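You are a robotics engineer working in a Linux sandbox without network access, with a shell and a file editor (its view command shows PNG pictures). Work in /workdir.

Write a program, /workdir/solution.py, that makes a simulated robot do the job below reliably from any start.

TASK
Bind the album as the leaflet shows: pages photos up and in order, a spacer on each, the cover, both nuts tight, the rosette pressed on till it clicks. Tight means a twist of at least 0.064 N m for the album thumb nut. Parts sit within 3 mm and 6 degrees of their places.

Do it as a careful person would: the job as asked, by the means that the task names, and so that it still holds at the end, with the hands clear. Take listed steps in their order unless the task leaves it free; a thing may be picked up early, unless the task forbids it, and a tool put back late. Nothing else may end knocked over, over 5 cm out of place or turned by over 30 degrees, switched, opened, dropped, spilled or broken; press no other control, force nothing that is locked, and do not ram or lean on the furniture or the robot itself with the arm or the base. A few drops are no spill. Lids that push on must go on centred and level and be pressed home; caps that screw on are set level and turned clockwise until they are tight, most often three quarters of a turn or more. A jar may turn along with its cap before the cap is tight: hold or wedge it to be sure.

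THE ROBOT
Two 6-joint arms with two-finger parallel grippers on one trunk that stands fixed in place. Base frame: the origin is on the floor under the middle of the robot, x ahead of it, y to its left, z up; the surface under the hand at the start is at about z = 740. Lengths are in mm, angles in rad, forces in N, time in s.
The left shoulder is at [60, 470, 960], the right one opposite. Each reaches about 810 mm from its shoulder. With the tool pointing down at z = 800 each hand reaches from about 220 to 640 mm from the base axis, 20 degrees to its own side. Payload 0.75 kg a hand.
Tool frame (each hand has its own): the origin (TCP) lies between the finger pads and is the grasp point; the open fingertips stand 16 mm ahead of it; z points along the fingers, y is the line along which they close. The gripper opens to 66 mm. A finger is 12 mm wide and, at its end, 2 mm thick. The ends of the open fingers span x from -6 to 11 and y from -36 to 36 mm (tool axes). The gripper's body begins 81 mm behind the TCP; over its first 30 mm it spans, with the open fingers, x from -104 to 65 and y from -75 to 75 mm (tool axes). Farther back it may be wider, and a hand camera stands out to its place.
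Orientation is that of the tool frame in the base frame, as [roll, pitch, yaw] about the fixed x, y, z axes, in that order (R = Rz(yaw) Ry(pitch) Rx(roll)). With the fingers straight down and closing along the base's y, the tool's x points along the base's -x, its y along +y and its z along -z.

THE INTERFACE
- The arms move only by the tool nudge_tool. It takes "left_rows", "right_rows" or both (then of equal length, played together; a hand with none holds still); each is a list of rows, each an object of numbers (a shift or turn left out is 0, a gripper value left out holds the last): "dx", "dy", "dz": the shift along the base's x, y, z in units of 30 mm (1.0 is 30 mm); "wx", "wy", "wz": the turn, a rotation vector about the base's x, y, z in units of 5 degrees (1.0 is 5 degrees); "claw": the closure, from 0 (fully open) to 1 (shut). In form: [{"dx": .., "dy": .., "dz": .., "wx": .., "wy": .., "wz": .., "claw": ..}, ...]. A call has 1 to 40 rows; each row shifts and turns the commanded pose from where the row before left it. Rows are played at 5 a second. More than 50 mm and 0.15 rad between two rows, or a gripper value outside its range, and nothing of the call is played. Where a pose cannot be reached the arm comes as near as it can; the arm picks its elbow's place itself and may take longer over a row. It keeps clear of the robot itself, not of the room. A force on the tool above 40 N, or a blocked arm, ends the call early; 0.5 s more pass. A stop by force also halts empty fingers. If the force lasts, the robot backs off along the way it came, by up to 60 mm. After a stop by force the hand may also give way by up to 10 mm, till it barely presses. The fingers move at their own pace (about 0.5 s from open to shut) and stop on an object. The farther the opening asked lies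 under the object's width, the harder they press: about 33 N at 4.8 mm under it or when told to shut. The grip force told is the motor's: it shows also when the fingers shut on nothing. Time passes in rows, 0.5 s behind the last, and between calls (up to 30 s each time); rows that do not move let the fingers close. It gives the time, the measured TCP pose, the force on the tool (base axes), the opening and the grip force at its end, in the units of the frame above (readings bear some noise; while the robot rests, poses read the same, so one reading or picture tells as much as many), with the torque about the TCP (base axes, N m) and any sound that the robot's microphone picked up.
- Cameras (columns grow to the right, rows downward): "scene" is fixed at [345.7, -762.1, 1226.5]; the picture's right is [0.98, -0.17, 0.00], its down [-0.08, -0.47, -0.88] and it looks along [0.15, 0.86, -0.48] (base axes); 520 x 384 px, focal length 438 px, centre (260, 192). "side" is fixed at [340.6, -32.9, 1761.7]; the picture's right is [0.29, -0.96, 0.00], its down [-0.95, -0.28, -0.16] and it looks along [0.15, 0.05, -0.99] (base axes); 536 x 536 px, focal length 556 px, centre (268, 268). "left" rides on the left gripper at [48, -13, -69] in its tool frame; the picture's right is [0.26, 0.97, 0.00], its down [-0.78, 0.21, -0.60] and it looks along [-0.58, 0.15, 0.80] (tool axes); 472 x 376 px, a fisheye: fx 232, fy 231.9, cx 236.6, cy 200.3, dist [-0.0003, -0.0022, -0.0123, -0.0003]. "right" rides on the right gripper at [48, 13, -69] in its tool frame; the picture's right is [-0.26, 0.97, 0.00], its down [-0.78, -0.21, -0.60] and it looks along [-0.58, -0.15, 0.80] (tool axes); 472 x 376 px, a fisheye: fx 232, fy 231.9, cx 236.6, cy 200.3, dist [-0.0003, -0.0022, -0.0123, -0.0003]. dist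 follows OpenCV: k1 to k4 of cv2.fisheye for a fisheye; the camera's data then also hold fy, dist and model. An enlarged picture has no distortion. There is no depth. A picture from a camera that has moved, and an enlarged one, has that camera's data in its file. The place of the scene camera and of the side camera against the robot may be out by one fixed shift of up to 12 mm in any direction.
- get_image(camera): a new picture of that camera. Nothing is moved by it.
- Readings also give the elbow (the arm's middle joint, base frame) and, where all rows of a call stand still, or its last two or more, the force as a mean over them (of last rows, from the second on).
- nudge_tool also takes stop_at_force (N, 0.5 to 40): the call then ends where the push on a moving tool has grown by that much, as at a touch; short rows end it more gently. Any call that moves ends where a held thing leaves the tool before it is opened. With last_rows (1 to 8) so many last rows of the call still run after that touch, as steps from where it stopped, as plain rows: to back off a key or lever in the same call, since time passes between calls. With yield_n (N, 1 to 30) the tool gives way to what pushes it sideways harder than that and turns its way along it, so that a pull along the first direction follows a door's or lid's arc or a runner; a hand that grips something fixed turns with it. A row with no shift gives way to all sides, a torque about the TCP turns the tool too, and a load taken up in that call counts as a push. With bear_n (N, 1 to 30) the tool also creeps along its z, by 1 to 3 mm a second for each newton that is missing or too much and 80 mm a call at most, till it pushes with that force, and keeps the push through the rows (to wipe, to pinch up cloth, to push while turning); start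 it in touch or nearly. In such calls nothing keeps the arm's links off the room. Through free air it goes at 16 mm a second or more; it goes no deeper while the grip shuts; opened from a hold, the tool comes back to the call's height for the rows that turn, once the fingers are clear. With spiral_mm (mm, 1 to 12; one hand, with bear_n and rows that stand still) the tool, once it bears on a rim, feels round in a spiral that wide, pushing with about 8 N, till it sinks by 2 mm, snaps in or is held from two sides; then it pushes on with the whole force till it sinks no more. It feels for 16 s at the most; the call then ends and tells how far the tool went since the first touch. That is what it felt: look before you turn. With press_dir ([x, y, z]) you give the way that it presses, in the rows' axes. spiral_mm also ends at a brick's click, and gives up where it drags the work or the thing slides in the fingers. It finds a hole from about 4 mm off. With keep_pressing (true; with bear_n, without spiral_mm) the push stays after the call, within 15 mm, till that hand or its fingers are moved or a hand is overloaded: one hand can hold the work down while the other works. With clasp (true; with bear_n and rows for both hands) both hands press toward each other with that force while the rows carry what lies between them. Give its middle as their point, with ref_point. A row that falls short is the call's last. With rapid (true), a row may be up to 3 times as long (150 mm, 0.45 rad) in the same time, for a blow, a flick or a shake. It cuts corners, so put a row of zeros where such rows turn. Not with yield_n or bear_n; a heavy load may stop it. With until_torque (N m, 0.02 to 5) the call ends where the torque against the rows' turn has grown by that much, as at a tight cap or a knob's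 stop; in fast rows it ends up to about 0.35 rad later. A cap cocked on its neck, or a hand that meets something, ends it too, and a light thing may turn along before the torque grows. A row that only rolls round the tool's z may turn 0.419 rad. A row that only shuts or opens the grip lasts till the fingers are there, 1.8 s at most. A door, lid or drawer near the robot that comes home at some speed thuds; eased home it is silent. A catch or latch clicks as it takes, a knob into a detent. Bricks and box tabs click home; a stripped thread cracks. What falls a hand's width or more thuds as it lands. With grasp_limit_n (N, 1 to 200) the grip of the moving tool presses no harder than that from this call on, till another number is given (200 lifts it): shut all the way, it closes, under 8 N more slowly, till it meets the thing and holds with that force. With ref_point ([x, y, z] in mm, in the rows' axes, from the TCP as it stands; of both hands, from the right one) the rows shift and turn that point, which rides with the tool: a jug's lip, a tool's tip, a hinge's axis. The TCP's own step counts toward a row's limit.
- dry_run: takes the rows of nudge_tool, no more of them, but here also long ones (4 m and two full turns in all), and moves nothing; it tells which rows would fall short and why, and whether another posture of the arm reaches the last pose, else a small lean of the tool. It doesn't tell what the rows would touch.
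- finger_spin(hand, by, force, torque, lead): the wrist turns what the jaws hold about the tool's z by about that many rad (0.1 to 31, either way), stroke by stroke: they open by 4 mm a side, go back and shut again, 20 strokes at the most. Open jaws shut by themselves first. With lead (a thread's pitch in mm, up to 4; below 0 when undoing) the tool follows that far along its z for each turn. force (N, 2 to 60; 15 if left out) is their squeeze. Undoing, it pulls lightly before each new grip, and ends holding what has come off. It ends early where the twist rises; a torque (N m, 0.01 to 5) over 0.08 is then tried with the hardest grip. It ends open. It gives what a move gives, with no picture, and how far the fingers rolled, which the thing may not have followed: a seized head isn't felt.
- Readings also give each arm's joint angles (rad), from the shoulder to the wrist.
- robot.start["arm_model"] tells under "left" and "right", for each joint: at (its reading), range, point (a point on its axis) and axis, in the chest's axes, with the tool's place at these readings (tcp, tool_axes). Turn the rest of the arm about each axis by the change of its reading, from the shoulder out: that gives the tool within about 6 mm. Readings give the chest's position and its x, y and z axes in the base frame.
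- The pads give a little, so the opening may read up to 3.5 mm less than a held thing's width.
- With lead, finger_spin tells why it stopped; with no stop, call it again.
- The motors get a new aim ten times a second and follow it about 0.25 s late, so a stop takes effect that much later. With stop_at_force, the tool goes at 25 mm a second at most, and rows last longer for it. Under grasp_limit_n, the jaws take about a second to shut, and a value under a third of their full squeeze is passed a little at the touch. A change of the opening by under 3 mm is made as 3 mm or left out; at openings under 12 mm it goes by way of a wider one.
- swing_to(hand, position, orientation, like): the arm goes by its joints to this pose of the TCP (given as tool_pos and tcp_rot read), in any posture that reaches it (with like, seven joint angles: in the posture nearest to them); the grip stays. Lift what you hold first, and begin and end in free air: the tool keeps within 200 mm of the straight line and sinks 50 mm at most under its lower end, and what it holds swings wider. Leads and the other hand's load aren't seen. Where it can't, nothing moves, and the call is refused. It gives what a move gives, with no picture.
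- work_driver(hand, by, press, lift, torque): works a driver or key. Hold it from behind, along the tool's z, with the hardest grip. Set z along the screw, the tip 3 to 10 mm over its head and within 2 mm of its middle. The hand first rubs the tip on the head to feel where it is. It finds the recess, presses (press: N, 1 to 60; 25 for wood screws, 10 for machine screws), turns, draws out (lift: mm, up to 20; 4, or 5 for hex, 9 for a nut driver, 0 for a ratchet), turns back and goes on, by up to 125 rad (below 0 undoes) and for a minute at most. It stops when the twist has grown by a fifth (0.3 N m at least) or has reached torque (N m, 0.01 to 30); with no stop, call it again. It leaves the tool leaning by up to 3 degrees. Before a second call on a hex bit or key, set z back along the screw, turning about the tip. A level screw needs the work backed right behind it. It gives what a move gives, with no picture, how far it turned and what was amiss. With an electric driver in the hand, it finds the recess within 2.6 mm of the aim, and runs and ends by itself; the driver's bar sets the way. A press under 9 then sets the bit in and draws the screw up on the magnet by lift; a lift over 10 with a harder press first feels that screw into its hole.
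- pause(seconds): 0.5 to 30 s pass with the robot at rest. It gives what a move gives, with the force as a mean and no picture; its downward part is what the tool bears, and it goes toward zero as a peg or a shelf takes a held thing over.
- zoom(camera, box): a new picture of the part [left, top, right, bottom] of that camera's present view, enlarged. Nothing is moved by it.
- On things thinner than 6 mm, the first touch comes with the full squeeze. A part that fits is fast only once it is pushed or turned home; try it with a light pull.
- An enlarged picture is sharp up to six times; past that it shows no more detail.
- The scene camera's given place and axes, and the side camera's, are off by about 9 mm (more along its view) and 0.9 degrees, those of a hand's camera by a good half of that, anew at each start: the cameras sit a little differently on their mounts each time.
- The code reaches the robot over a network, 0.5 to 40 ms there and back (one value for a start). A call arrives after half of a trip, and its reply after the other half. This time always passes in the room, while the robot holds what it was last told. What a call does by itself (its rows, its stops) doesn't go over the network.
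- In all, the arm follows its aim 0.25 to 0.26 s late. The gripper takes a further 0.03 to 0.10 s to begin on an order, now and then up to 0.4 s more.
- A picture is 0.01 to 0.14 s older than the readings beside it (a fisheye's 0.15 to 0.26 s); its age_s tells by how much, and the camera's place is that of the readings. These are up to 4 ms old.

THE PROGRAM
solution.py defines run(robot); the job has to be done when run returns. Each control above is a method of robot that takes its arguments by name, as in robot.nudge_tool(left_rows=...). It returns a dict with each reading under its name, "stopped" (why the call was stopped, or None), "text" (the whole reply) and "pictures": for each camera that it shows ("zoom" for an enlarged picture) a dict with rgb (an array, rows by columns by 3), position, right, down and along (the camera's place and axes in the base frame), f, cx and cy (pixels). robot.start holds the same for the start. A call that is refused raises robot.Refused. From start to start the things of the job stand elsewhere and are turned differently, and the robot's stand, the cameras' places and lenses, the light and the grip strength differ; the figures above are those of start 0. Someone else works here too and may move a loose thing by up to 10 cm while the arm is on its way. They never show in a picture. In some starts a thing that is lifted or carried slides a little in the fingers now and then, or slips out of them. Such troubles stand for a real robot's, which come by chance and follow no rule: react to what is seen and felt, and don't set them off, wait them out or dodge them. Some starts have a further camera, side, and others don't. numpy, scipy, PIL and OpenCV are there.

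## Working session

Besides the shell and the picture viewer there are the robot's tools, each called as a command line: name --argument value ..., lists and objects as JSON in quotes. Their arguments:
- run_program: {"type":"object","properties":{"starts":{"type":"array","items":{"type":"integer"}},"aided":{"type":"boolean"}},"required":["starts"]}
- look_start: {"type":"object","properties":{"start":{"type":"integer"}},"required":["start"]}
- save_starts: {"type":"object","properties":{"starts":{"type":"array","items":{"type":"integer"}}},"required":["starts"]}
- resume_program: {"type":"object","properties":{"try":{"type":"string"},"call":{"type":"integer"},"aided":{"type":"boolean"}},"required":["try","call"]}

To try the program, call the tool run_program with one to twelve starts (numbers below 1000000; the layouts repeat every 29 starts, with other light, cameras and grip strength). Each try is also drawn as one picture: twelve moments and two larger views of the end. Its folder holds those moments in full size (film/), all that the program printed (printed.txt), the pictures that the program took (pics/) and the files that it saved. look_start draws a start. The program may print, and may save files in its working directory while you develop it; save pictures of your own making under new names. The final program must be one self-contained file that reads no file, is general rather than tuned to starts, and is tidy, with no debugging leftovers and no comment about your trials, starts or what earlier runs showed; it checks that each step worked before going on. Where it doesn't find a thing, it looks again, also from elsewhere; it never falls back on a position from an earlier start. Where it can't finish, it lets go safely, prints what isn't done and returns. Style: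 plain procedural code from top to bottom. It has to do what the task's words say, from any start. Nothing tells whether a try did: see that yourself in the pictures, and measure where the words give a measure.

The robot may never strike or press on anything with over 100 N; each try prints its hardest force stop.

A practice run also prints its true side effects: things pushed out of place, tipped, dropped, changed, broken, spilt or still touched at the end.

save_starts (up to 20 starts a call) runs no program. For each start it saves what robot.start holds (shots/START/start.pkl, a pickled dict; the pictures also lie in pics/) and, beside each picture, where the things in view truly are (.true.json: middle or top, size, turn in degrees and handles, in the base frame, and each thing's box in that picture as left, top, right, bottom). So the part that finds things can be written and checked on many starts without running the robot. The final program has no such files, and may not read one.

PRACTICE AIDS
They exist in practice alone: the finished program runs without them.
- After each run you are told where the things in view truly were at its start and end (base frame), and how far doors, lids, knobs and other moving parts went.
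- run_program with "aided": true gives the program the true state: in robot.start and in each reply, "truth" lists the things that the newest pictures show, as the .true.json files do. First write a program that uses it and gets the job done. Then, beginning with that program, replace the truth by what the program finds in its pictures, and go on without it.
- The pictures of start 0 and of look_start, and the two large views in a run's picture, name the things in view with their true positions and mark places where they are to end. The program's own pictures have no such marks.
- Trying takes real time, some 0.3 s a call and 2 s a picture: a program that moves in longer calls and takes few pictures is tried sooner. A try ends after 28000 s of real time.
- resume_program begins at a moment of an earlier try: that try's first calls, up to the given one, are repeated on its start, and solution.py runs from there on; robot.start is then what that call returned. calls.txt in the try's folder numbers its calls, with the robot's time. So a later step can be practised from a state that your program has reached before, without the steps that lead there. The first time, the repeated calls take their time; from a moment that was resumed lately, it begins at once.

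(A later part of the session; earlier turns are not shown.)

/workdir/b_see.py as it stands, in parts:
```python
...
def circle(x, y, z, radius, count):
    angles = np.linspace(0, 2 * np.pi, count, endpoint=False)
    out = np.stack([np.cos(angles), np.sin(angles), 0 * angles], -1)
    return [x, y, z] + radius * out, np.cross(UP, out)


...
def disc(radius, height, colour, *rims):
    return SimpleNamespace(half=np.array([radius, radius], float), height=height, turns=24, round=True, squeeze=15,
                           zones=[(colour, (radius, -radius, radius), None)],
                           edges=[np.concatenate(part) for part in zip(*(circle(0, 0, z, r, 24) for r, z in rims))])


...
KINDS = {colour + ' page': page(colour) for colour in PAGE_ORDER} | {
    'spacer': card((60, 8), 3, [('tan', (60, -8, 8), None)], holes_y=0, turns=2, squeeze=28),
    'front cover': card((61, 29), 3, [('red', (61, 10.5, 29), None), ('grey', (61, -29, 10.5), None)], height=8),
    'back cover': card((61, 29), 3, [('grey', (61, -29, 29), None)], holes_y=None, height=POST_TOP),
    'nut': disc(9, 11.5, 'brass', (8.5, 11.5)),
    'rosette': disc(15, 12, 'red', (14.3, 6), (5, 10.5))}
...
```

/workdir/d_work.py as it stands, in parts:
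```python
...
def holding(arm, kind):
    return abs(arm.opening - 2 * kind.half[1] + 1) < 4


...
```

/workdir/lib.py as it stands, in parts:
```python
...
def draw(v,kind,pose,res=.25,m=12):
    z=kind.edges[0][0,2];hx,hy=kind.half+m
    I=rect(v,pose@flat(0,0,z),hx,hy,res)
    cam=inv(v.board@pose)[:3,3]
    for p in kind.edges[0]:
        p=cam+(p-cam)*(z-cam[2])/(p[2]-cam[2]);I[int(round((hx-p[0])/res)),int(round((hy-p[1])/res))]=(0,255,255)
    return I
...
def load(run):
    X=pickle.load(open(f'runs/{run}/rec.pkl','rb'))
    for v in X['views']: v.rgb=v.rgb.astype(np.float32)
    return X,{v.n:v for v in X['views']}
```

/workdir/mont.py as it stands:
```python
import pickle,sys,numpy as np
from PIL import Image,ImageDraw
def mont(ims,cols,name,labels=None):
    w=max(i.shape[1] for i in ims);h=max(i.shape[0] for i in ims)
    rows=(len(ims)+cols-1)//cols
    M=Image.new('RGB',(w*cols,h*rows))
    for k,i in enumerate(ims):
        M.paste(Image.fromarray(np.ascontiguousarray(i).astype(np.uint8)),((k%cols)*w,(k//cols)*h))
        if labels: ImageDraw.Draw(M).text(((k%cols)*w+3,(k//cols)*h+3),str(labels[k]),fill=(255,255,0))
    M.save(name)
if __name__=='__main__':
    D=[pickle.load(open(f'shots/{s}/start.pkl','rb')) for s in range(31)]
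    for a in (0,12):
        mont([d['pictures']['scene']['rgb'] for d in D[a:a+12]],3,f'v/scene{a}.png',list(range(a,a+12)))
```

```bash
cd /workdir; cat d_work.py
```

```text
# ------------------------------------------------------------ looking round

def park(arm):
    if not arm.parked:
        travel(arm, base_pose(arm) @ leaning([320, arm.side * 290, BOARD_HEIGHT + 110], 0, 5), 100, opening=66)
        arm.parked = True


def call_up(arm):
    """Gives one arm the whole board."""
    for other in world.arms.values():
        if other is not arm:
            park(other)
    arm.parked = False


def overlaps(pose, thing):
    return (abs(apply(inv(thing.pose), pose[:3, 3])[:2]) < thing.kind.half + 3).all()


def settled(kind, pose):
    """A fitted pose made level, and put on the board or the table where it must lie on it."""
    x, y, z = pose[:3, 3]
    beyond = (abs(pose[:2, 3]) - BOARD_HALF).max()
    if kind.round:
        z = 0 if beyond < 0 else TABLE if beyond > kind.half[0] + 1 else TABLE / 2
    elif z < floor_under(pose) + 2.5:
        z = floor_under(pose)
    return flat(x, y, z, heading(pose))


def take_stock(view):
    """Looks for all things whose place is not known."""
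    for name, kind in KINDS.items():
        missing = [thing for thing in world.things if thing.kind is kind and thing.pose is None]
        plane = flat(*inv(view.board)[:2, 3], 0 if kind.round or name == 'back cover' else 5)
        for score, pose in search(view, kind, plane, 330) if missing else ():
            taken = any(overlaps(pose, thing) for thing in world.things if thing.pose is not None)
            if missing and score > 0.45 and not taken and (abs(pose[:2, 3]) < BOARD_HALF + (150, 110)).all():
                pose, quality = refine(view, kind, pose, 3, 0.03)
                print('  found', name, round(score, 2), round(quality, 2), pose[:3, 3].round(1), np.degrees(heading(pose)).round())
                if score > 0.55 and quality > 0.6:
                    missing.pop(0).pose = settled(kind, pose)


def survey():
    """Looks from one place after another till every thing has been seen."""
    for x, y, lean in ((380, 260, 40), (540, 240, 33), (380, -50, 40), (380, -290, 40), (540, -280, 33),
                       (280, -120, 25), (300, -340, 20), (300, 120, 25), (500, -60, 33)):
        if all(thing.pose is not None for thing in world.things):
            return
        arm = world.arms['left' if y > 0 else 'right']
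        poses = [base_pose(arm) @ leaning([x, y, BOARD_HEIGHT + 160], yaw, lean - less)
                 for yaw in (0, -0.3, -0.6) for less in (0, 10, 20)]
        call_up(arm)
        travel(arm, next(pose for pose in poses if strain(arm, pose) < 3), 160, opening=66)
        take_stock(look(arm))
    raise Trouble('not found: ' + ', '.join(thing.name for thing in world.things if thing.pose is None))


def sight(view, thing):
    """Finds a thing in a close view, where it was or else anywhere. True if it has kept its place."""
    others = [other for other in world.things if other is not thing and other.pose is not None]
    for score, pose in search(view, thing.kind, thing.pose, 20, any_turn=False):
        pose, quality = refine(view, thing.kind, pose, 3, 0.04)
        print('  sight', thing.name, round(score, 2), round(quality, 2), (gap(thing.pose, pose) * K).round(1))
        if score > 0.4 and quality > 0.6:
            thing.pose = settled(thing.kind, pose)
            return True
    print('  MOVED', thing.name)
    thing.pose = None
    take_stock(view)
    return False


# ------------------------------------------------------ taking and leaving

def holding(arm, kind):
    return abs(arm.opening - 2 * kind.half[1] + 1) < 4


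def pick(arm, thing, hold):
    """Takes a thing, if it still lies where it was last seen."""
    kind = thing.kind
    call_up(arm)
    travel(arm, raised(grasp_pose(kind, thing.pose, hold), 22), opening=66)
    if not sight(look(arm), thing):
        return False
    goal = grasp_pose(kind, thing.pose, hold)
    glide(arm, raised(goal, 6), opening=opening_for(kind))
    for _ in range(3):
        glide(arm, goal, 3, free=False)
        miss = gap(tip_pose(arm), goal)
        if miss[2] > -1.3 and np.linalg.norm(miss[:2]) < 2.5:
            break
    grip(arm, 0, kind.squeeze)
    print('  pick', thing.name, (miss * K).round(1), (gap(tip_pose(arm), goal) * K).round(1), arm.opening)
    if not holding(arm, kind):
        grip(arm, opening_for(kind))
        return False
    x, _, z = apply(inv(thing.pose @ flat(0, 0, 0, hold[2])), tip_pose(arm)[:3, 3])
    arm.held = inv(flat(0, 0, 0, hold[2]) @ leaning([x, 0, z], 0, hold[0]))
    return True


def measure_hold(arm, thing):
    """Looks how the thing sits in the fingers. False if it is not there as it should be."""
    view = world.view = look(arm)
    pose, quality = refine(view, thing.kind, view.tip @ arm.held, 1, (0.015, 0.015 if thing.kind.round else 0.06))
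    print('  hold', round(quality, 2), (gap(np.eye(4), inv(view.tip @ arm.held) @ pose) * K).round(1), arm.opening)
    if quality < 0.6 or not holding(arm, thing.kind):
        return False
    arm.held = inv(view.tip) @ pose
    return True


def lowest_finger(tip):
    return apply(tip, [[-4.9, 0, 0], [4.9, 0, 0]])[:, 2].min()


def let_go(arm, thing, pose):
    """Lowers the held thing till it or the fingers are just above a level pose, and opens them."""
    goal = pose @ inv(arm.held)
    glide(arm, raised(goal, max(pose[2, 3] - lowest_finger(goal), 0) + 1), free=False)
    print('  release', (gap(pose, tip_pose(arm) @ arm.held) * K).round(1))
    grip(arm, min(2 * thing.kind.half[1] + 8, 66))
    arm.held, thing.pose = None, pose


def put_down(arm, thing, spot):
    travel(arm, raised(spot @ inv(arm.held), 14))
    let_go(arm, thing, spot)


# ---------------------------------------------------------------- the stack

def layer_pose(kind, height):
    """Where a flat part belongs when its underside is at this height."""
    return world.album @ flat(0, POST_Y - kind.holes_y, height)


def lower_onto(arm, thing, goal, depth):
    """Rehearses the way down to just over a pose of the held thing, then goes depth mm past that pose.

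    Returns where the thing has got to, as seen from that pose, or None if it is not held properly."""
    bias = come_down(arm, raised(goal, 6) @ inv(arm.held))
    print('  above', (gap(goal, tip_pose(arm) @ arm.held) * K).round(1))
    if measure_hold(arm, thing):
        come_down(arm, raised(goal, 6) @ inv(arm.held), bias, 6 + depth)
        if measure_hold(arm, thing):
            print('  in', (gap(goal, tip_pose(arm) @ arm.held) * K).round(1))
            return inv(goal) @ tip_pose(arm) @ arm.held
    return None


def thread(arm, thing, turn):
    """Brings the held part's holes over the posts and lowers it onto them. True once it is on both."""
    kind = thing.kind
    holes = [[side * POST_X, kind.holes_y, 0] for side in (1, -1)]
    travel(arm, layer_pose(kind, POST_TOP + 16) @ turn @ inv(arm.held))
    for dx, dy in ((0, 0), (0, 0), (0, 1), (0, -1), (1, 0), (-1, 0), (0, 0)):
        goal = flat(dx, dy, 0) @ layer_pose(kind, POST_TOP) @ turn
        reached = lower_onto(arm, thing, goal, 6.5) if measure_hold(arm, thing) else None
        if reached is None:
            return False
        miss = apply(reached, holes) - holes
        if miss[:, 2].max() < -2.5 and abs(miss[:, :2]).max() < 3:
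            return True
        glide(arm, raised(tip_pose(arm), 16))
    return False


def follow_album(view):
    """Takes the album's place from the tips of its posts, where both show."""
    (far, first), (near, second) = (find_post(view, side) for side in (1, -1))
    print('  posts', round(first, 2), round(second, 2), apply(inv(world.album), [far, near])[:, :2].round(1).tolist())
    if min(first, second) > 0.65 and abs(np.linalg.norm(far - near) - 2 * POST_X) < 1.3:
        seen = flat(*(far + near)[:2] / 2, 0, np.arctan2(*(far - near)[1::-1])) @ flat(0, -POST_Y, 0)
        world.album = shifted(world.album, 0.7 * gap(world.album, seen))


def tap(place, leans, depth):
    """Brings shut fingertips down on a place, aiming depth mm under it. Returns how far over it they stop."""
    arm, pose = easiest(place, leans)
    pose = raised(pose, pose[2, 3] - lowest_finger(pose) + 1.2)
    above = raised(pose, POST_TOP + 14 - place[2])
    call_up(arm)
    travel(arm, above, opening=0)
    glide(arm, raised(pose, -depth), 3, free=False)
    height = gap(pose, tip_pose(arm))[2]
    print('  tap', (gap(pose, tip_pose(arm)) * K).round(1))
    glide(arm, above, 10)
    return height


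def settle_layer(arm, kind):
    """Checks, seen aslant, that a flat part lies flat on the stack; pats it down where it has wedged."""
    least = 0.7
    for _ in range(3):
        call_up(arm)
        travel(arm, world.album @ leaning([-20, 20 + 50 * arm.side, 62], 0, 38), 50, opening=66)
        view = look(arm)
        follow_album(view)
        seat = layer_pose(kind, world.stack)
        pose, quality = refine(view, kind, seat, 0.3, 0.003, slide=False)
        miss = gap(seat, pose)
        print('  seated', round(quality, 2), (miss * K).round(1))
        if quality > least and abs(miss[1]) + POST_X * abs(miss[5]) < 1.4 / least:
            return True
        top = world.stack + kind.edges[0][0, 2]
        if tap(apply(world.album, [14, POST_Y, top]), (25, 31, 36), 3) < 2.5:
            least = 0.45
    return False


def stack_up(thing):
    """Threads one flat part onto the posts."""
    kind = thing.kind
    for _ in range(4):
        seat = layer_pose(kind, world.stack)
        arm, hold = fetch(thing, lambda arm, hold: best_turn(arm, kind, raised(seat, 4), hold, None)[0])
        turn = inv(raised(seat, 4)) @ best_turn(arm, kind, raised(seat, 4), hold, None)[1]
        if not thread(arm, thing, turn):
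            raise Trouble('thread')
        let_go(arm, thing, layer_pose(kind, max(world.stack, 7)) @ turn)
        if not settle_layer(arm, kind):
            raise Trouble('seat')
        thing.bound, thing.pose = True, seat
        world.stack += kind.edges[0][0, 2]
        return
    raise Trouble('the %s could not be threaded' % thing.name)


def fetch(thing, cost_at_goal):
    """Gets a thing into the hand that is to fit it, handing it over where need be: (arm, hold)."""
    for _ in range(8):
        survey()
        arm, hold, thing.pose, spot = plan(thing, cost_at_goal)
        if pick(arm, thing, hold):
            if spot is None:
                return arm, hold
            put_down(arm, thing, spot)
    raise Trouble('the %s could not be picked up' % thing.name)


# ----------------------------------------------------------------- the nuts

def post_place(side):
    return apply(world.album, [side * POST_X, POST_Y, POST_TOP])


def turn_round(arm, post, yaws, sink):
    """Carries the hand clockwise round a post, to the last of the yaws, till the twist rises."""
    tip = tip_pose(arm)
    tip = tip @ flat(0, apply(inv(tip), post)[1], 0)
    turns = np.linspace(0, min(wrap(yaws[-1] - heading(tip)), 0), 12)
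    path = [joints_for(arm, flat(*post, turn) @ flat(*-post) @ raised(tip, -sink)) for turn in turns]
    aims = aims_for(arm, spaced(arm, [arm.q] + path[1:], 30, 0.11))[0]
    reply = play(arm, aims + aims[-1:], [None] * (len(aims) + 1), until_torque=world.twist)
    print('   turn', np.degrees(turns[-1]).round(), (gap(tip_pose(arm, path[-1]), tip_pose(arm)) * K).round(0), arm.opening, round(np.array(reply[arm.name + '_torque']) @ forward(arm, arm.q)[:3, 2], 2), reply['clock'], nut_truth(reply))
    return reply


def start_nut(arm, thing, side, lean):
    """Sets the held nut on a post and gives it its first turn. True if it then sits on the post."""
    yaws = stroke_yaws(arm, post_place(side), lean)
    travel(arm, flat(*post_place(side), yaws[0]) @ flat(-28, 0, 18) @ inv(arm.held))
    if not measure_hold(arm, thing):
        return False
    post, score = find_post(world.view, side)
    print('  post', round(score, 2), (post - post_place(side)).round(1))
    post = post if score > 0.65 else post_place(side)
    glide(arm, flat(*post, yaws[0]) @ flat(0, 0, 20) @ inv(arm.held), 10)
    if lower_onto(arm, thing, flat(*post, yaws[0]), 4) is None:
        return False
    turn_round(arm, post, yaws, 2.5)
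    if not measure_hold(arm, thing):
        return False
    miss = (tip_pose(arm) @ arm.held)[:3, 3] - post
    print('  started', miss.round(1))
    arm.held = None
    return True


def run_down(arm, side, lean, squeeze=12, count=90):
    """Turns a nut that sits on its post, stroke by stroke, till it is tight."""
    post = post_place(side)
    yaws = stroke_yaws(arm, post, lean)
    for stroke in range(count):
        if stroke % 8 == 7 or not arm.sure:
            grip(arm, 28)
            swing(arm, arm.q - hang(arm, arm.q)[0])
        back = [joints_for(arm, round_grasp(post, yaw, lean)) for yaw in yaws[::-1] if yaw > heading(tip_pose(arm))]
        aims = [arm.aim] + aims_for(arm, spaced(arm, [arm.q] + back, 30, 0.14))[0]
        play(arm, aims + aims[-1:] * 2, [28] * (len(aims) + 1) + [0], grasp_limit_n=squeeze)
        print('  shut', stroke, (gap(round_grasp(post, yaws[0], lean), tip_pose(arm)) * K).round(0), end='')
        if not holding(arm, KINDS['nut']):
            return False
        if turn_round(arm, post, yaws, 1)['stopped']:
            return True
    return False


def screw_on(thing, side):
    def cost_at_goal(arm, hold):
        count = len(stroke_yaws(arm, post_place(side), hold[0]))
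        return 80 / count if count > 5 else np.inf

    arm, hold = fetch(thing, cost_at_goal)
    if not start_nut(arm, thing, side, hold[0]):
        raise Trouble('start')
    checkpoint('started')
    if not run_down(arm, side, hold[0]):
        raise Trouble('run')
    thing.bound = True
    return arm, hold


def prepare(robot):
    world.robot = robot
    world.arms = {name: make_arm(robot.start, name) for name in ('right', 'left')}
    note(robot.start)
    for arm in world.arms.values():
        set_up(arm)
        if arm.name == 'right':
            park(arm)
    names = ['back cover'] + [name for colour in PAGE_ORDER for name in (colour + ' page', 'spacer')]
    world.things = [SimpleNamespace(name=name, kind=KINDS[name], pose=None, bound=False)
                    for name in names + ['front cover', 'nut', 'nut', 'rosette']]
    survey()
    for thing in world.things[1:12]:
        x, y = (52, 24) if thing.name == 'spacer' else (30, 20)
        world.rails += [(thing.pose @ flat(side * x, 0, 0), (2, y), 7) for side in (1, -1)]
    spacers = [thing for thing in world.things if thing.name == 'spacer']
    for thing, pose in zip(spacers, sorted((thing.pose for thing in spacers), key=lambda pose: abs(pose[1, 3]))):
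        thing.pose = pose
    back, arm = world.things[0], world.arms['left']
    back.pose = flat(*back.pose[:2, 3], 0, np.arctan(np.tan(heading(back.pose))))
    call_up(arm)
    travel(arm, back.pose @ leaning([-10, 10, 60], -0.4, 36))
    view = look(arm)
    if not sight(view, back):
        raise Trouble('back')
    back.bound = True
    world.album = world.jig = flat(*back.pose[:2, 3], 0, heading(back.pose))


def assemble():
    for thing in world.things[1:12]:
        if not thing.bound:
            stack_up(thing)


def run(robot):
    prepare(robot)
    assemble()
```

```bash
cd /workdir; cat dbg.py e2.py res.py lib.py build.sh
```

```text
import pickle, time, traceback, copy, os
np.set_printoptions(suppress=True, linewidth=200, precision=2)
K = np.array([1, 1, 1, 1000, 1000, 1000])
REC, VIEWS, STATES = [], [], {}


class Proxy:
    def __init__(s, robot):
        s.r = robot; s.start = robot.start; s.Refused = robot.Refused; s.n = 0

    def __getattr__(s, k):
        f = getattr(s.r, k)
        def g(**kw):
            r = f(**kw); s.n += 1
            REC.append((k, kw, r))
            t = r.get('text', '')
            if r.get('stopped') or r.get('sound') or 'sound' in t or 'short' in t or 'heard' in t:
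                print('   [call %d %s] %s' % (s.n, k, ' | '.join(l for l in t.split('\n') if not l.startswith(('left_', 'right_', 'chest', 'clock')))[:400]))
            return r
        return g


def checkpoint(tag):
    d = {k: v for k, v in vars(world).items() if k not in ('robot', 'view')}
    STATES[world.robot.n] = pickle.dumps(d)
    print('CHECKPOINT', tag, 'call', world.robot.n)


def _wrap(name):
    f = globals()[name]
    def g(*a, **kw):
        r = f(*a, **kw); checkpoint(name + ' ' + getattr(a[0], 'name', '') if a and name != 'prepare' else name); return r
    globals()[name] = g


for _n in ('prepare', 'stack_up', 'screw_on', 'press_on'):
    if _n in globals(): _wrap(_n)
_locate, _refine = locate, refine
def locate(arm, picture):
    v = _locate(arm, picture); v.n = world.robot.n; v.arm = arm.name; v.fits = []; VIEWS.append(v); return v
def refine(view, kind, pose, *a, **kw):
    r = _refine(view, kind, pose, *a, **kw)
    if hasattr(view, 'fits'): view.fits.append(([n for n in KINDS if KINDS[n] is kind][0], pose, a, r))
    return r


_run = run
def run(robot):
    t0 = time.time()
    p = Proxy(robot)
    try:
        if 'RESUME' in globals():
            vars(world).update(pickle.loads(pickle.load(open('/workdir/runs/%s/states.pkl' % RESUME[0], 'rb'))[RESUME[1]]))
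            world.robot = p; p.n = RESUME[1]
            for t in world.things: t.kind = KINDS[t.name]
            globals()[RESUME[2]]()
        else:
            _run(p)
    except Exception:
        print(traceback.format_exc()[-900:])
    print('calls', p.n, 'real', round(time.time() - t0))
    for v in VIEWS: v.rgb = v.rgb.astype(np.float16)
    pickle.dump(dict(start=robot.start, rec=REC, views=VIEWS), open('rec.pkl', 'wb'))
    pickle.dump(STATES, open('states.pkl', 'wb'))


def nut_truth(r):
    t = [t for t in r.get('truth', []) if ('nut' in t['name'] or 'rosette' in t['name']) and t['centre'][2] > 770]
    c = [t for t in r.get('truth', []) if 'back cover' in t['name']]
    return ' '.join('%s %d %d |' % (np.array(t['centre'], int), t['yaw'], t['tilt']) for t in t + c)


def nut_test():
    world.twist = 0.1
    stack_up(world.things[11])
    arm, hold = screw_on(world.things[12], -1)
    for twist, squeeze in ((0.1, 12), (5, 12), (5, 12), (0.2, 20), (0.3, 33), (5, 33), (5, 33)):
        world.twist = twist
        print('TEST', twist, squeeze)
        run_down(arm, -1, hold[0], squeeze, 1)
        checkpoint('test')
    grip(arm, 30)


RESUME = ('018_start1', 276, 'nut_test')
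RESUME=('016_start1',107,'assemble')
import pickle,time,sys
exec(open('/workdir/a_core.py').read()+open('/workdir/b_see.py').read()+open('/workdir/c_plan.py').read())
from mont import mont
np.set_printoptions(suppress=True,linewidth=200,precision=2)
K=np.array([1,1,1,1000,1000,1000])
def rect(v,pose,hx,hy,res=.25):
    xs=np.arange(hx,-hx-1e-6,-res);ys=np.arange(hy,-hy-1e-6,-res)
    P=np.stack(np.broadcast_arrays(xs[:,None],ys[None,:],0.),-1)
    return np.nan_to_num(sample(v.rgb,v.picture,v.board@pose,P)).clip(0,255).astype(np.uint8)
def draw(v,kind,pose,res=.25,m=12):
    z=kind.edges[0][0,2];hx,hy=kind.half+m
    I=rect(v,pose@flat(0,0,z),hx,hy,res)
    cam=inv(v.board@pose)[:3,3]
    for p in kind.edges[0]:
        p=cam+(p-cam)*(z-cam[2])/(p[2]-cam[2]);I[int(round((hx-p[0])/res)),int(round((hy-p[1])/res))]=(0,255,255)
    return I
def old(run):
    X=pickle.load(open(f'runs/{run}/rec.pkl','rb'))['extra'];g={}
    for e in X:
        v=e[2]
        if not hasattr(v,'locked'): continue
        raw=v.picture['rgb'].astype(np.float32)
        g.setdefault(e[1],np.nansum(v.rgb,(0,1))/raw.sum((0,1)))
        v.rgb=without_fingers(SimpleNamespace(opening=v.opening,mount=inv(v.tip)@inv(v.board)),v.picture,raw*g[e[1]])
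    return [e for e in X if hasattr(e[2],'locked')]
def load(run):
    X=pickle.load(open(f'runs/{run}/rec.pkl','rb'))
    for v in X['views']: v.rgb=v.rgb.astype(np.float32)
    return X,{v.n:v for v in X['views']}
#!/bin/bash
cat "$@" dbg.py > solution.py; python3 -m py_compile solution.py
```

```bash
cd /workdir; tail -40 runs/025_start1/printed.txt; cat > t22.py <<'E'
from lib import *
from PIL import Image
ims=[]
for run in ('022_start5','023_start1','024_start1','025_start1'):
    try: X,V=load(run)
    except Exception as e: print(run,e); continue
    for n,v in V.items():
        for f in v.fits:
            if f[0]=='nut' and f[2][0]==1:
                print(run,n,round(f[3][1],2))
                ims.append(draw(v,KINDS['nut'],f[3][0],res=.1,m=10))
print(len(ims))
W=4
while len(ims)%W: ims.append(0*ims[0])
Image.fromarray(np.vstack([np.hstack(ims[i:i+W]) for i in range(0,len(ims),W)])).save('v/a.png')
E
python3 t22.py
```

```text
  plan front cover 5.6 right (39, -34, 0) 1.0 None
  sight front cover 0.89 1.0 [  0.4   1.4  -0.3  -1.1   4.6 -10.7]
  pick front cover [ 1.5  0.4  2.6 -9.1  4.3 -7.6] [  0.5   0.6   1.8 -10.6   7.9  -5.4] 57.3
  hold 1.0 [  0.4   0.1  -0.2 -11.4   7.8   0.6] 57.3
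  above [-0.4 -2.1  5.8 -5.5  3.4 -2.5]
  hold 1.0 [-0.  -0.   0.1 -0.5  0.9  0.2] 57.3
  hold 0.99 [-0.  -0.   0.  -0.2  0.3  0. ] 57.3
  in [ 0.9  1.2 -0.8  4.5 -5.6 -2.1]
  hold 0.99 [ 0.   0.  -0.  -0.4  0.4  0.1] 57.3
  above [-0.7 -2.6  7.6 -7.7  0.1 -2.9]
  hold 0.99 [ 0.   0.   0.   0.1  0.7 -0.2] 57.3
  hold 0.98 [-0.   0.   0.2  0.2  1.8 -0. ] 57.3
  in [-0.6  0.8 -8.1  1.7  3.6  0.3]
  release [ -0.6  -1.4   8.  -10.7   3.   -5.1]
  posts 0.75 0.26 [[39.4, 18.6], [-40.6, 17.2]]
  seated 0.99 [-0.5 -0.8  0.   2.5  0.5 -1.8]
CHECKPOINT stack_up front cover call 302
  plan nut 2.6 left (31, 0, 0) -15.0 None
  sight nut 0.93 1.0 [ 0.6 -1.  -1.9  1.6  1.8 -0. ]
  pick nut [-0.8 -1.4  1.9  0.6  0.3 -1.1] [-0.7 -0.2  1.5  7.   0.1 -2.3] 17.6
  hold 0.58 [ 0.5 -0.   0.1  0.2 -0.1  0. ] 17.6
Traceback (most recent call last):
  File "solution.py", line 1280, in run
    globals()[RESUME[2]]()
    ~~~~~~~~~~~~~~~~~~~~^^
  File "solution.py", line 1213, in nut_test
    arm, hold = screw_on(world.things[12], -1)
                ~~~~~~~~^^^^^^^^^^^^^^^^^^^^^^
  File "solution.py", line 1256, in g
    r = f(*a, **kw); checkpoint(name + ' ' + getattr(a[0], 'name', '') if a and name != 'prepare' else name); return r
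  File "solution.py", line 1162, in screw_on
    raise Trouble('start')
<run_path>.Trouble: start

calls 313 real 103
022_start5 253 1.0
022_start5 261 1.0
023_start1 [Errno 2] No such file or directory: 'runs/023_start1/rec.pkl'
024_start1 304 0.75
025_start1 313 0.58
4
```

View /workdir/v/a.png

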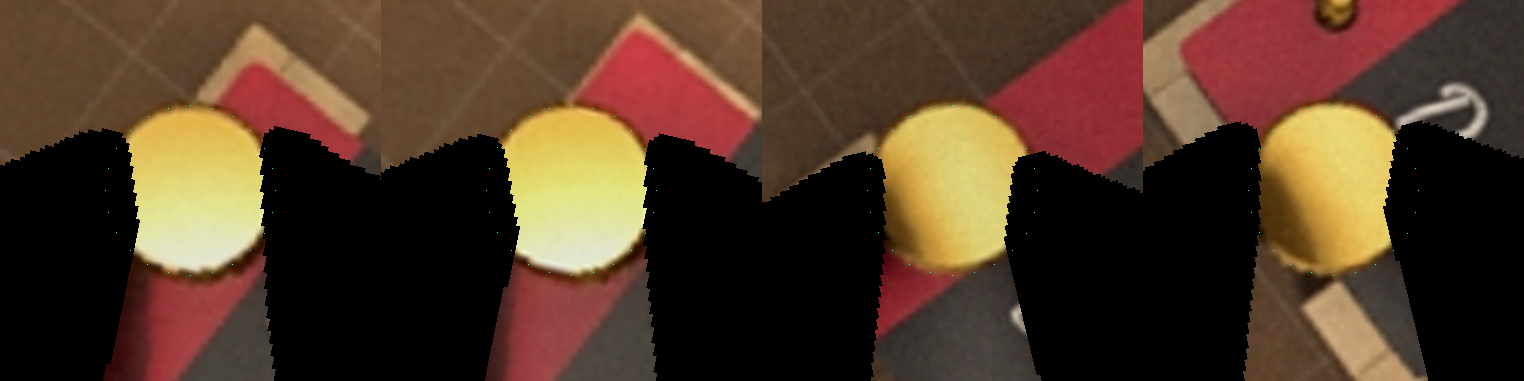

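```bash
cd /workdir; python3 - <<'E'
s=open('d_work.py').read()
s=s.replace("if quality < 0.6 or not holding(arm, thing.kind):","if quality < (0.35 if thing.kind.round else 0.6) or not holding(arm, thing.kind):")
open('d_work.py','w').write(s)
s=open('b_see.py').read()
s=s.replace("circle(0, 0, z, r, 24) for r, z in rims","circle(0, 0, z, r, 40) for r, z in rims")
open('b_see.py','w').write(s)
E
./build.sh a_core.py b_see.py c_plan.py d_work.py e2.py; nproc
```

```text
2
```

resume_program --try "018_start1" --call 276 --aided true

```text
start 1: the program ran to its end; ended at 719 s after 30 calls; force stops 0; side effects: none; picture: runs/026_start1/film.png
truly, at the start (base frame, mm): red album page middle [635.0, 295.0, 755.0], turned -90.0 degrees; spacer strip middle [480.0, -100.0, 754.0], turned -90.0 degrees; cream album page middle [480.0, 205.0, 755.0], turned -90.0 degrees; spacer strip middle [480.0, -148.0, 754.0], turned -90.0 degrees; green album page middle [480.0, 385.0, 755.0], turned -90.0 degrees; spacer strip middle [480.0, -196.0, 754.0], turned -90.0 degrees; pink album page middle [635.0, 205.0, 755.0], turned -90.0 degrees; spacer strip middle [480.0, -244.0, 754.0], turned -90.0 degrees; blue album page middle [480.0, 295.0, 755.0], turned -90.0 degrees; spacer strip middle [480.0, -292.0, 754.0], turned -90.0 degrees; album front cover middle [635.0, -105.0, 757.0], turned -90.0 degrees; album thumb nut middle [445.0, -41.0, 752.0], turned -41.0 degrees; album thumb nut middle [428.0, -348.0, 746.0], turned -21.0 degrees; red rosette middle [690.0, -222.0, 752.0], turned -56.0 degrees; album back cover middle [505.0, 50.0, 765.0], turned -90.0 degrees; brown project board middle [560.0, 50.0, 746.0], turned -90.0 degrees
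truly, at the end (base frame, mm): red album page middle [505.0, 50.0, 751.0], turned -90.0 degrees; cream album page middle [505.0, 50.0, 756.0], turned -90.0 degrees; green album page middle [504.0, 50.0, 761.0], turned -90.0 degrees; pink album page middle [504.0, 50.0, 766.0], turned -90.0 degrees; blue album page middle [504.0, 50.0, 771.0], turned -90.0 degrees; spacer strip middle [504.0, 70.0, 772.0], turned -91.0 degrees; album front cover middle [504.0, 50.0, 778.0], turned -90.0 degrees; album thumb nut middle [446.0, -39.0, 752.0], turned -37.0 degrees; album thumb nut middle [428.0, -348.0, 746.0], turned -21.0 degrees; red rosette middle [690.0, -222.0, 752.0], turned -56.0 degrees; album back cover middle [505.0, 50.0, 765.0], turned -90.0 degrees; brown project board middle [560.0, 50.0, 746.0], turned -90.0 degrees; grey basket middle [560.0, -550.0, 780.0], turned 180.0 degrees; red t-shirt middle [569.0, -553.0, 776.0], its own corners (two of the hem, then the upper outer ends) [[565.0, -474.0, 745.0], [573.0, -546.0, 745.0], [471.0, -602.0, 745.0], [646.0, -498.0, 745.0]], the middle of its top edge [547.0, -637.0, 749.0], 20% lying open; photo album leaflet middle [842.0, 38.0, 873.0], turned -90.0 degrees
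  plan front cover 5.6 right (39, -34, 0) 1.0 None
  sight front cover 0.89 1.0 [  0.4   1.4  -0.2   2.1   4.6 -11. ]
  pick front cover [ 1.1  1.1  2.9 -7.   8.2 -7.1] [  1.4   0.1   3.1 -12.3   6.3  -8.1] 57.3
  hold 0.74 [-0.6  0.5 -0.  -3.1 -2.7  8.6] 57.3
  above [-0.1 -1.   5.3 -0.1  3.  -1.5]
  hold 0.96 [-0.2 -0.5 -1.9 -2.6 49.9 -8. ] 57.3
  hold 0.98 [ 0.2  0.1 -0.7 -2.9 13.1 -1.3] 57.3
  in [-0.9  0.2 -8.1 -8.  10.3 -0.2]
  release [-1.  -1.2  1.9 -8.4  5.5 -6.7]
  posts 0.74 0.4 [[39.6, 19.4], [-40.4, 17.4]]
  seated 0.94 [-0.7 -0.6 -0.4  1.2  1.9 -3.1]
CHECKPOINT stack_up front cover call 296
  plan nut 2.6 left (31, 0, 0) -15.0 None
  sight nut 0.93 1.0 [ 0.5 -0.9 -1.8  1.7  1.9 -0. ]
  pick nut [-0.2 -1.3  2.4 -3.4 -1.5  4.5] [-0.5 -0.5  1.9  5.  -0.6 -1.1] 17.6
   [call 305 nudge_tool] left joints allow a turn about the tool's z of: [0.873, -5.061] | stopped in row 6 (left hand): the held thing left the tool; the commanded pose is now the measured one
  hold 0 [0. 0. 0. 0. 0. 0.] 2.3
Traceback (most recent call last):
  File "solution.py", line 1280, in run
    globals()[RESUME[2]]()
    ~~~~~~~~~~~~~~~~~~~~^^
  File "solution.py", line 1213, in nut_test
    arm, hold = screw_on(world.things[12], -1)
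                ~~~~~~~~^^^^^^^^^^^^^^^^^^^^^^
  File "solution.py", line 1256, in g
    r = f(*a, **kw); checkpoint(name + ' ' + getattr(a[0], 'name', '') if a and name != 'prepare' else name); return r
  File "solution.py", line 1162, in screw_on
    raise Trouble('start')
<run_path>.Trouble: start

calls 306 real 82
```

```bash
cd /workdir; cat > t23.py <<'E'
from lib import *
X,V=load(sys.argv[1]); n0=int(sys.argv[2])
for i,(k,kw,r) in enumerate(X['rec']):
    rows=kw.get('left_rows') or kw.get('right_rows') or []
    h='left' if 'left_rows' in kw or kw.get('hand')=='left' or kw.get('camera')=='left' else 'right'
    tr=[(t['name'][-9:],t['centre'],t['yaw'],t['tilt']) for t in r.get('truth',[]) if ('nut' in t['name'] and t['centre'][1]>-200) or 'front' in t['name']]
    print(n0+i+1,k[:5],h[0],len(rows),r.get('clock'),np.array(r.get(h+'_tool_pos',[0])),r.get(h+'_opening'),r.get(h+'_grasp_force'),r.get('stopped'),tr)
print(X['rec'][-2][2]['text'])
E
python3 t23.py 026_start1 276
```

```text
277 nudge l 26 662.9 [315.  296.6 870.3] 65.9 0.0 None [('ont cover', [635.0, -105.0, 757.0], -90.0, 0), ('thumb nut', [445.0, -41.0, 752.0], -41.0, 0)]
278 swing l 0 663.6 [316.4 295.8 870.7] 65.9 0.1 None [('ont cover', [635.0, -105.0, 757.0], -90.0, 0), ('thumb nut', [445.0, -41.0, 752.0], -41.0, 0)]
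279 nudge r 24 668.9 [ 589.1 -114.1  785.2] 65.9 0.1 None [('ont cover', [635.0, -105.0, 757.0], -90.0, 0), ('thumb nut', [445.0, -41.0, 752.0], -41.0, 0)]
280 swing r 0 669.6 [ 590.8 -113.8  786.3] 65.9 0.0 None [('ont cover', [635.0, -105.0, 757.0], -90.0, 0), ('thumb nut', [445.0, -41.0, 752.0], -41.0, 0)]
281 get_i r 0 None [0] None None None [('ont cover', [635.0, -105.0, 757.0], -90.0, 0), ('thumb nut', [445.0, -41.0, 752.0], -41.0, 0)]
282 nudge r 10 672.4 [ 590.  -113.1  766.5] 65.9 0.1 None [('ont cover', [635.0, -105.0, 757.0], -90.0, 0), ('thumb nut', [445.0, -41.0, 752.0], -41.0, 0)]
283 nudge r 6 674.2 [ 589.7 -113.1  760.3] 65.9 0.2 None [('ont cover', [635.0, -105.0, 757.0], -90.0, 0), ('thumb nut', [445.0, -41.0, 752.0], -41.0, 0)]
284 nudge r 2 675.7 [ 589.4 -112.3  760.2] 57.3 14.9 None [('ont cover', [635.0, -104.0, 757.0], -90.0, 0), ('thumb nut', [445.0, -41.0, 752.0], -41.0, 0)]
285 nudge r 25 681.2 [458.9  43.9 805.4] 57.3 15.0 None [('ont cover', [504.0, 50.0, 801.0], -90.0, 3), ('thumb nut', [445.0, -41.0, 752.0], -41.0, 0)]
286 swing r 0 682.0 [458.9  43.9 805.4] 57.3 15.5 None [('ont cover', [504.0, 50.0, 801.0], -90.0, 3), ('thumb nut', [445.0, -41.0, 752.0], -41.0, 0)]
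287 get_i r 0 None [0] None None None [('ont cover', [504.0, 50.0, 801.0], -90.0, 3), ('thumb nut', [445.0, -41.0, 752.0], -41.0, 0)]
288 nudge r 14 685.5 [459.2  43.4 795.4] 57.3 15.4 None [('ont cover', [505.0, 49.0, 790.0], -91.0, 3), ('thumb nut', [445.0, -41.0, 752.0], -41.0, 0)]
289 get_i r 0 None [0] None None None [('ont cover', [505.0, 49.0, 790.0], -91.0, 3), ('thumb nut', [445.0, -41.0, 752.0], -41.0, 0)]
290 nudge r 21 690.5 [458.5  45.  783.1] 57.3 15.3 None [('ont cover', [504.0, 51.0, 781.0], -90.0, 0), ('thumb nut', [445.0, -41.0, 752.0], -41.0, 0)]
291 get_i r 0 None [0] None None None [('ont cover', [504.0, 51.0, 781.0], -90.0, 0), ('thumb nut', [445.0, -41.0, 752.0], -41.0, 0)]
292 nudge r 6 692.5 [458.5  43.8 782.7] 57.3 15.2 None [('ont cover', [504.0, 50.0, 781.0], -90.0, 0), ('thumb nut', [445.0, -41.0, 752.0], -41.0, 0)]
293 nudge r 2 693.5 [458.3  43.9 782.6] 65.9 0.1 None [('ont cover', [504.0, 50.0, 778.0], -90.0, 0), ('thumb nut', [445.0, -41.0, 752.0], -41.0, 0)]
294 nudge r 12 696.4 [474.2  13.9 814.9] 65.9 0.0 None [('ont cover', [504.0, 50.0, 778.0], -90.0, 0), ('thumb nut', [445.0, -41.0, 752.0], -41.0, 0)]
295 swing r 0 697.1 [474.4  14.1 815.1] 65.9 0.0 None [('ont cover', [504.0, 50.0, 778.0], -90.0, 0), ('thumb nut', [445.0, -41.0, 752.0], -41.0, 0)]
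296 get_i r 0 None [0] None None None [('ont cover', [504.0, 50.0, 778.0], -90.0, 0), ('thumb nut', [445.0, -41.0, 752.0], -41.0, 0)]
297 nudge r 28 704.1 [ 312.2 -288.1  871.9] 65.9 0.0 None [('ont cover', [504.0, 50.0, 778.0], -90.0, 0), ('thumb nut', [445.0, -41.0, 752.0], -41.0, 0)]
298 swing r 0 704.9 [ 312.3 -288.2  872. ] 65.9 0.1 None [('ont cover', [504.0, 50.0, 778.0], -90.0, 0), ('thumb nut', [445.0, -41.0, 752.0], -41.0, 0)]
299 nudge l 26 710.7 [440.3 -27.8 784. ] 65.9 0.1 None [('ont cover', [504.0, 50.0, 778.0], -90.0, 0), ('thumb nut', [445.0, -41.0, 752.0], -41.0, 0)]
300 swing l 0 711.4 [440.3 -28.  783.9] 65.9 0.2 None [('ont cover', [504.0, 50.0, 778.0], -90.0, 0), ('thumb nut', [445.0, -41.0, 752.0], -41.0, 0)]
301 get_i l 0 None [0] None None None [('ont cover', [504.0, 50.0, 778.0], -90.0, 0), ('thumb nut', [445.0, -41.0, 752.0], -41.0, 0)]
302 nudge l 10 714.1 [440.3 -27.5 764.8] 32.0 0.0 None [('ont cover', [504.0, 50.0, 778.0], -90.0, 0), ('thumb nut', [445.0, -41.0, 752.0], -41.0, 0)]
303 nudge l 7 716.0 [439.8 -27.3 758.5] 32.0 0.5 None [('ont cover', [504.0, 50.0, 778.0], -90.0, 0), ('thumb nut', [445.0, -41.0, 752.0], -41.0, 0)]
304 nudge l 2 717.8 [440.1 -28.2 759. ] 17.6 12.7 None [('ont cover', [504.0, 50.0, 778.0], -90.0, 0), ('thumb nut', [446.0, -40.0, 752.0], -40.0, 1)]
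305 nudge l 30 719.5 [441.3 -27.7 789. ] 2.3 0.0 stopped in row 6 (left hand): the held thing left the tool; the commanded pose is now the measured one [('ont cover', [504.0, 50.0, 778.0], -90.0, 0), ('thumb nut', [446.0, -39.0, 752.0], -37.0, 0)]
306 get_i l 0 None [0] None None None [('ont cover', [504.0, 50.0, 778.0], -90.0, 0), ('thumb nut', [446.0, -39.0, 752.0], -37.0, 0)]
clock: 719.5
left_tool_pos: [441.3, -27.7, 789.0]
left_tcp_rot: [3.112, -0.505, -0.194]
left_force: [-0.8, 2.6, 3.2]
left_torque: [0.16, 0.13, 0.14]
left_opening: 2.3
left_grasp_force: 0.0
left_joint angles: [1.025, 0.955, 0.0, 1.03, -0.473, 0.836, -2.054]
left_elbow: [204.9, 230.9, 1085.0]
right_tool_pos: [312.8, -287.8, 873.1]
right_tcp_rot: [-3.119, -0.07, -0.065]
right_force: [2.7, 1.8, -0.1]
right_torque: [-0.07, 0.16, 0.0]
right_opening: 65.9
right_grasp_force: 0.0
right_joint angles: [0.642, 0.014, 0.0, 2.231, -0.038, 0.831, -2.41]
right_elbow: [111.0, -432.0, 1259.0]
left joints allow a turn about the tool's z of: [0.873, -5.061]
chest position: [0.0, -0.1, 960.0]
chest axes: [[1.0, 0.0, 0.0], [0.0, 1.0, 0.0], [0.0, 0.0, 1.0]]
stopped in row 6 (left hand): the held thing left the tool; the commanded pose is now the measured one
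```

```bash
cd /workdir; grep -h "sight" runs/01[4-9]*/printed.txt runs/02*/printed.txt | awk '{print $2,$3,$4,$5}' | sort | uniq | tr '\n' ';' | head -c 3000; echo; echo; grep -h "found" runs/01[4-9]*/printed.txt runs/02*/printed.txt | sort | uniq | head -70; grep -h "plan" runs/021_start5/printed.txt runs/018_start1/printed.txt
```

```text
back cover 0.94 0.94;back cover 0.95 0.82;back cover 0.95 0.89;blue page 0.9 0.98;blue page 0.92 1.0;cream page 0.73 0.96;cream page 0.74 0.97;cream page 0.79 1.0;front cover 0.88 1.0;front cover 0.89 1.0;green page 0.91 1.0;nut 0.88 1.0 [;nut 0.93 1.0 [;pink page 0.93 0.97;pink page 0.93 1.0;red page 0.81 0.98;red page 0.81 0.99;spacer 0.49 0.99 [-0.6;spacer 0.6 1.0 [-1.8;spacer 0.69 1.0 [;spacer 0.7 1.0 [-0.;spacer 0.71 1.0 [;spacer 0.72 1.0 [;spacer 0.74 1.0 [-1.4;spacer 0.75 1.0 [-0.3;spacer 0.76 0.99 [-0.2;spacer 0.79 1.0 [-0.6;spacer 0.8 1.0 [;spacer 0.8 1.0 [-0.6;spacer 0.81 1.0 [-0.1;spacer 0.82 1.0 [-0.1;spacer 0.82 1.0 [-0.3;spacer 0.83 0.98 [;spacer 0.83 1.0 [;spacer 0.84 0.99 [;spacer 0.84 1.0 [;spacer 0.85 0.99 [-1.6;spacer 0.85 1.0 [-0.1;spacer 0.87 1.0 [-0.1;

  found back cover 0.82 0.93 [-55.3   4.2   2.6] -0.0
  found back cover 0.85 0.94 [-53.8  -0.1   0.2] 1.0
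  found back cover 0.87 0.89 [-55.3   3.4   2.8] -0.0
  found blue page 0.93 1.0 [-80.7 244.7   9.1] 0.0
  found blue page 0.93 1.0 [-80.7 245.    8.7] -0.0
  found blue page 0.94 1.0 [-81.  245.    8.5] -0.0
  found cream page 0.5 1.0 [-81.9 156.    9.4] -0.0
  found cream page 0.63 1.0 [-79.8 155.7   8.5] -0.0
  found cream page 0.69 1.0 [-81.1 155.6   9.2] -0.0
  found cream page 0.69 1.0 [-81.3 155.9  10.1] -0.0
  found front cover 0.58 0.5 [  33.4 -154.7    6.2] -0.0
  found front cover 0.6 0.5 [  34.4 -155.2    5.8] 1.0
  found front cover 0.64 0.6 [  51.8 -155.4    6.1] 0.0
  found front cover 0.65 0.65 [  53.1 -155.2    5.9] 0.0
  found front cover 0.68 0.97 [  74.6 -156.2    7.4] 1.0
  found front cover 0.84 0.99 [  74.9 -156.3    7.7] 1.0
  found green page 0.89 1.0 [-80.4 334.6   7.6] -0.0
  found green page 0.9 1.0 [-80.3 334.9   7.6] -0.0
  found green page 0.92 1.0 [-80.4 335.    7. ] -0.0
  found nut 0.47 0.54 [-62.9 135.3   0.3] 0.0
  found nut 0.47 0.67 [-30.9 176.5   0.7] 0.0
  found nut 0.48 1.0 [-133.8 -390.9   -0.9] 0.0
  found nut 0.5 0.62 [-133.5  176.4   -0.1] 0.0
  found nut 0.51 0 [-115.1 -375.7    0. ] 0.0
  found nut 0.52 0 [-157.4   92.     0. ] 0.0
  found nut 0.52 0.54 [ 61.4 231.4   0. ] -0.0
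  found nut 0.58 0.62 [-31.6 136.3   1.5] -0.0
  found nut 0.6 0 [ 61.1 235.4   0. ] 0.0
  found nut 0.71 1.0 [-223.  -336.4    0.7] 0.0
  found nut 0.72 0 [-157.1 -375.7    0. ] 0.0
  found nut 0.77 1.0 [-134.4 -389.4    0.5] 0.0
  found nut 0.85 1.0 [-135.2 -395.9    1.3] 0.0
  found nut 0.87 1.0 [-115.3  -91.2    0.4] -0.0
  found nut 0.89 1.0 [-110.4 -111.    -1.2] -0.0
  found nut 0.89 1.0 [-115.6  -90.     0.8] -0.0
  found pink page 0.66 1.0 [ 72.4 155.4   8.5] -0.0
  found pink page 0.68 1.0 [ 72.5 155.4   8.7] -0.0
  found pink page 0.74 1.0 [ 74.  155.6   8.6] -0.0
  found red page 0.45 0.51 [  76.6 -116.6    6. ] 180.0
  found red page 0.49 0.54 [  69.  -150.     3.7] 1.0
  found red page 0.54 1.0 [ 73.7 244.7   7.5] -0.0
  found red page 0.57 1.0 [ 73.8 244.9   7.3] -0.0
  found red page 0.88 1.0 [ 74.5 245.    7.2] -0.0
  found red page 0.89 1.0 [ 74.7 244.7   7.8] 0.0
  found rosette 0.46 0.81 [ 29.  260.7  -0.9] -0.0
  found rosette 0.46 0.83 [ 22.9 232.3   1.5] 0.0
  found rosette 0.49 0.98 [  48.6 -328.1    1. ] 0.0
  found rosette 0.52 0.56 [  28.7 -139.7   -0. ] -0.0
  found rosette 0.52 0.56 [  31.  -134.5   -0.2] 0.0
  found rosette 0.52 0.6 [  29.4 -131.7   -1.2] -0.0
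  found rosette 0.53 0.56 [  29.2 -139.9   -0.2] -0.0
  found rosette 0.6 1.0 [ 129.6 -271.8    1.7] -0.0
  found rosette 0.61 1.0 [ 130.2 -271.4    0.6] -0.0
  found rosette 0.72 1.0 [  48.6 -327.6    1.7] 0.0
  found spacer 0.68 1.0 [ -79.3 -343.8    5.4] 0.0
  found spacer 0.75 0.98 [ -79.3 -295.3    5.6] 0.0
  found spacer 0.78 0.98 [ -80.  -197.9    6.8] 0.0
  found spacer 0.79 0.98 [ -80.  -197.9    6.8] 0.0
  found spacer 0.81 0.99 [ -79.8 -150.1    6.2] 0.0
  found spacer 0.82 0.98 [ -79.8 -246.3    6.2] 0.0
  found spacer 0.82 0.98 [ -80.1 -149.9    6.9] -0.0
  found spacer 0.83 0.98 [ -79.9 -149.9    6.9] 0.0
  found spacer 0.83 0.99 [ -80.  -246.1    6.6] 0.0
  found spacer 0.84 0.98 [ -79.7 -198.3    6.1] 0.0
  found spacer 0.85 0.98 [ -79.6 -246.5    6.2] 0.0
  found spacer 0.85 0.98 [ -79.8 -294.4    6.3] 0.0
  found spacer 0.86 1.0 [ -79.6 -342.8    6. ] 1.0
  found spacer 0.87 0.98 [ -79.7 -294.6    6.1] 0.0
  found spacer 0.91 0.99 [ -79.8 -342.8    6.1] 1.0
  plan red page 3.2 left (36, -24, 0) -0.0 None
  plan spacer 7.1 right (39, -34, 0) 0.0 None
  plan cream page 2.7 left (36, -24, 0) -0.0 None
  plan spacer 7.1 right (39, -34, 0) 0.0 None
  plan green page 2.8 left (39, -24, 0) -0.0 None
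  plan spacer 6.5 right (39, -34, 0) 0.0 None
  plan pink page 2.4 left (36, -24, 0) -0.0 None
  plan spacer 5.9 right (39, -34, 0) 0.0 None
  plan blue page 2.0 left (36, -24, 0) -0.0 None
  plan spacer 5.6 right (39, -34, 0) 0.0 None
  plan front cover 2.2 right (36, -24, 0) 0.0 None
  plan spacer 6.6 right (31, -12, 0) 0.0 (array([-125.,  -64.,    0.]), np.float64(0.0))
  plan spacer 0.3 left (31, -12, 0) 0.0 None
  plan green page 0.6 left (39, 0, 0) -0.0 None
  plan spacer 6.6 right (31, -12, 0) 0.0 (array([-125.,  -63.,    0.]), np.float64(0.0))
  plan spacer 0.3 left (31, -12, 0) 0.0 None
  plan pink page 0.0 left (31, 0, 0) -0.0 None
  plan spacer 6.6 right (31, -12, 0) 0.0 (array([-125.,  -62.,    0.]), np.float64(0.0))
  plan spacer 0.3 left (31, -12, 0) 0.0 None
  plan blue page 0.2 left (36, 0, 0) 0.0 None
  plan spacer 6.8 right (36, -12, 0) 1.0 (array([-125.,  -63.,    0.]), np.float64(0.0))
  plan spacer 0.3 left (31, -12, 0) 0.0 None
  plan front cover 5.6 right (39, -34, 0) 1.0 None
```

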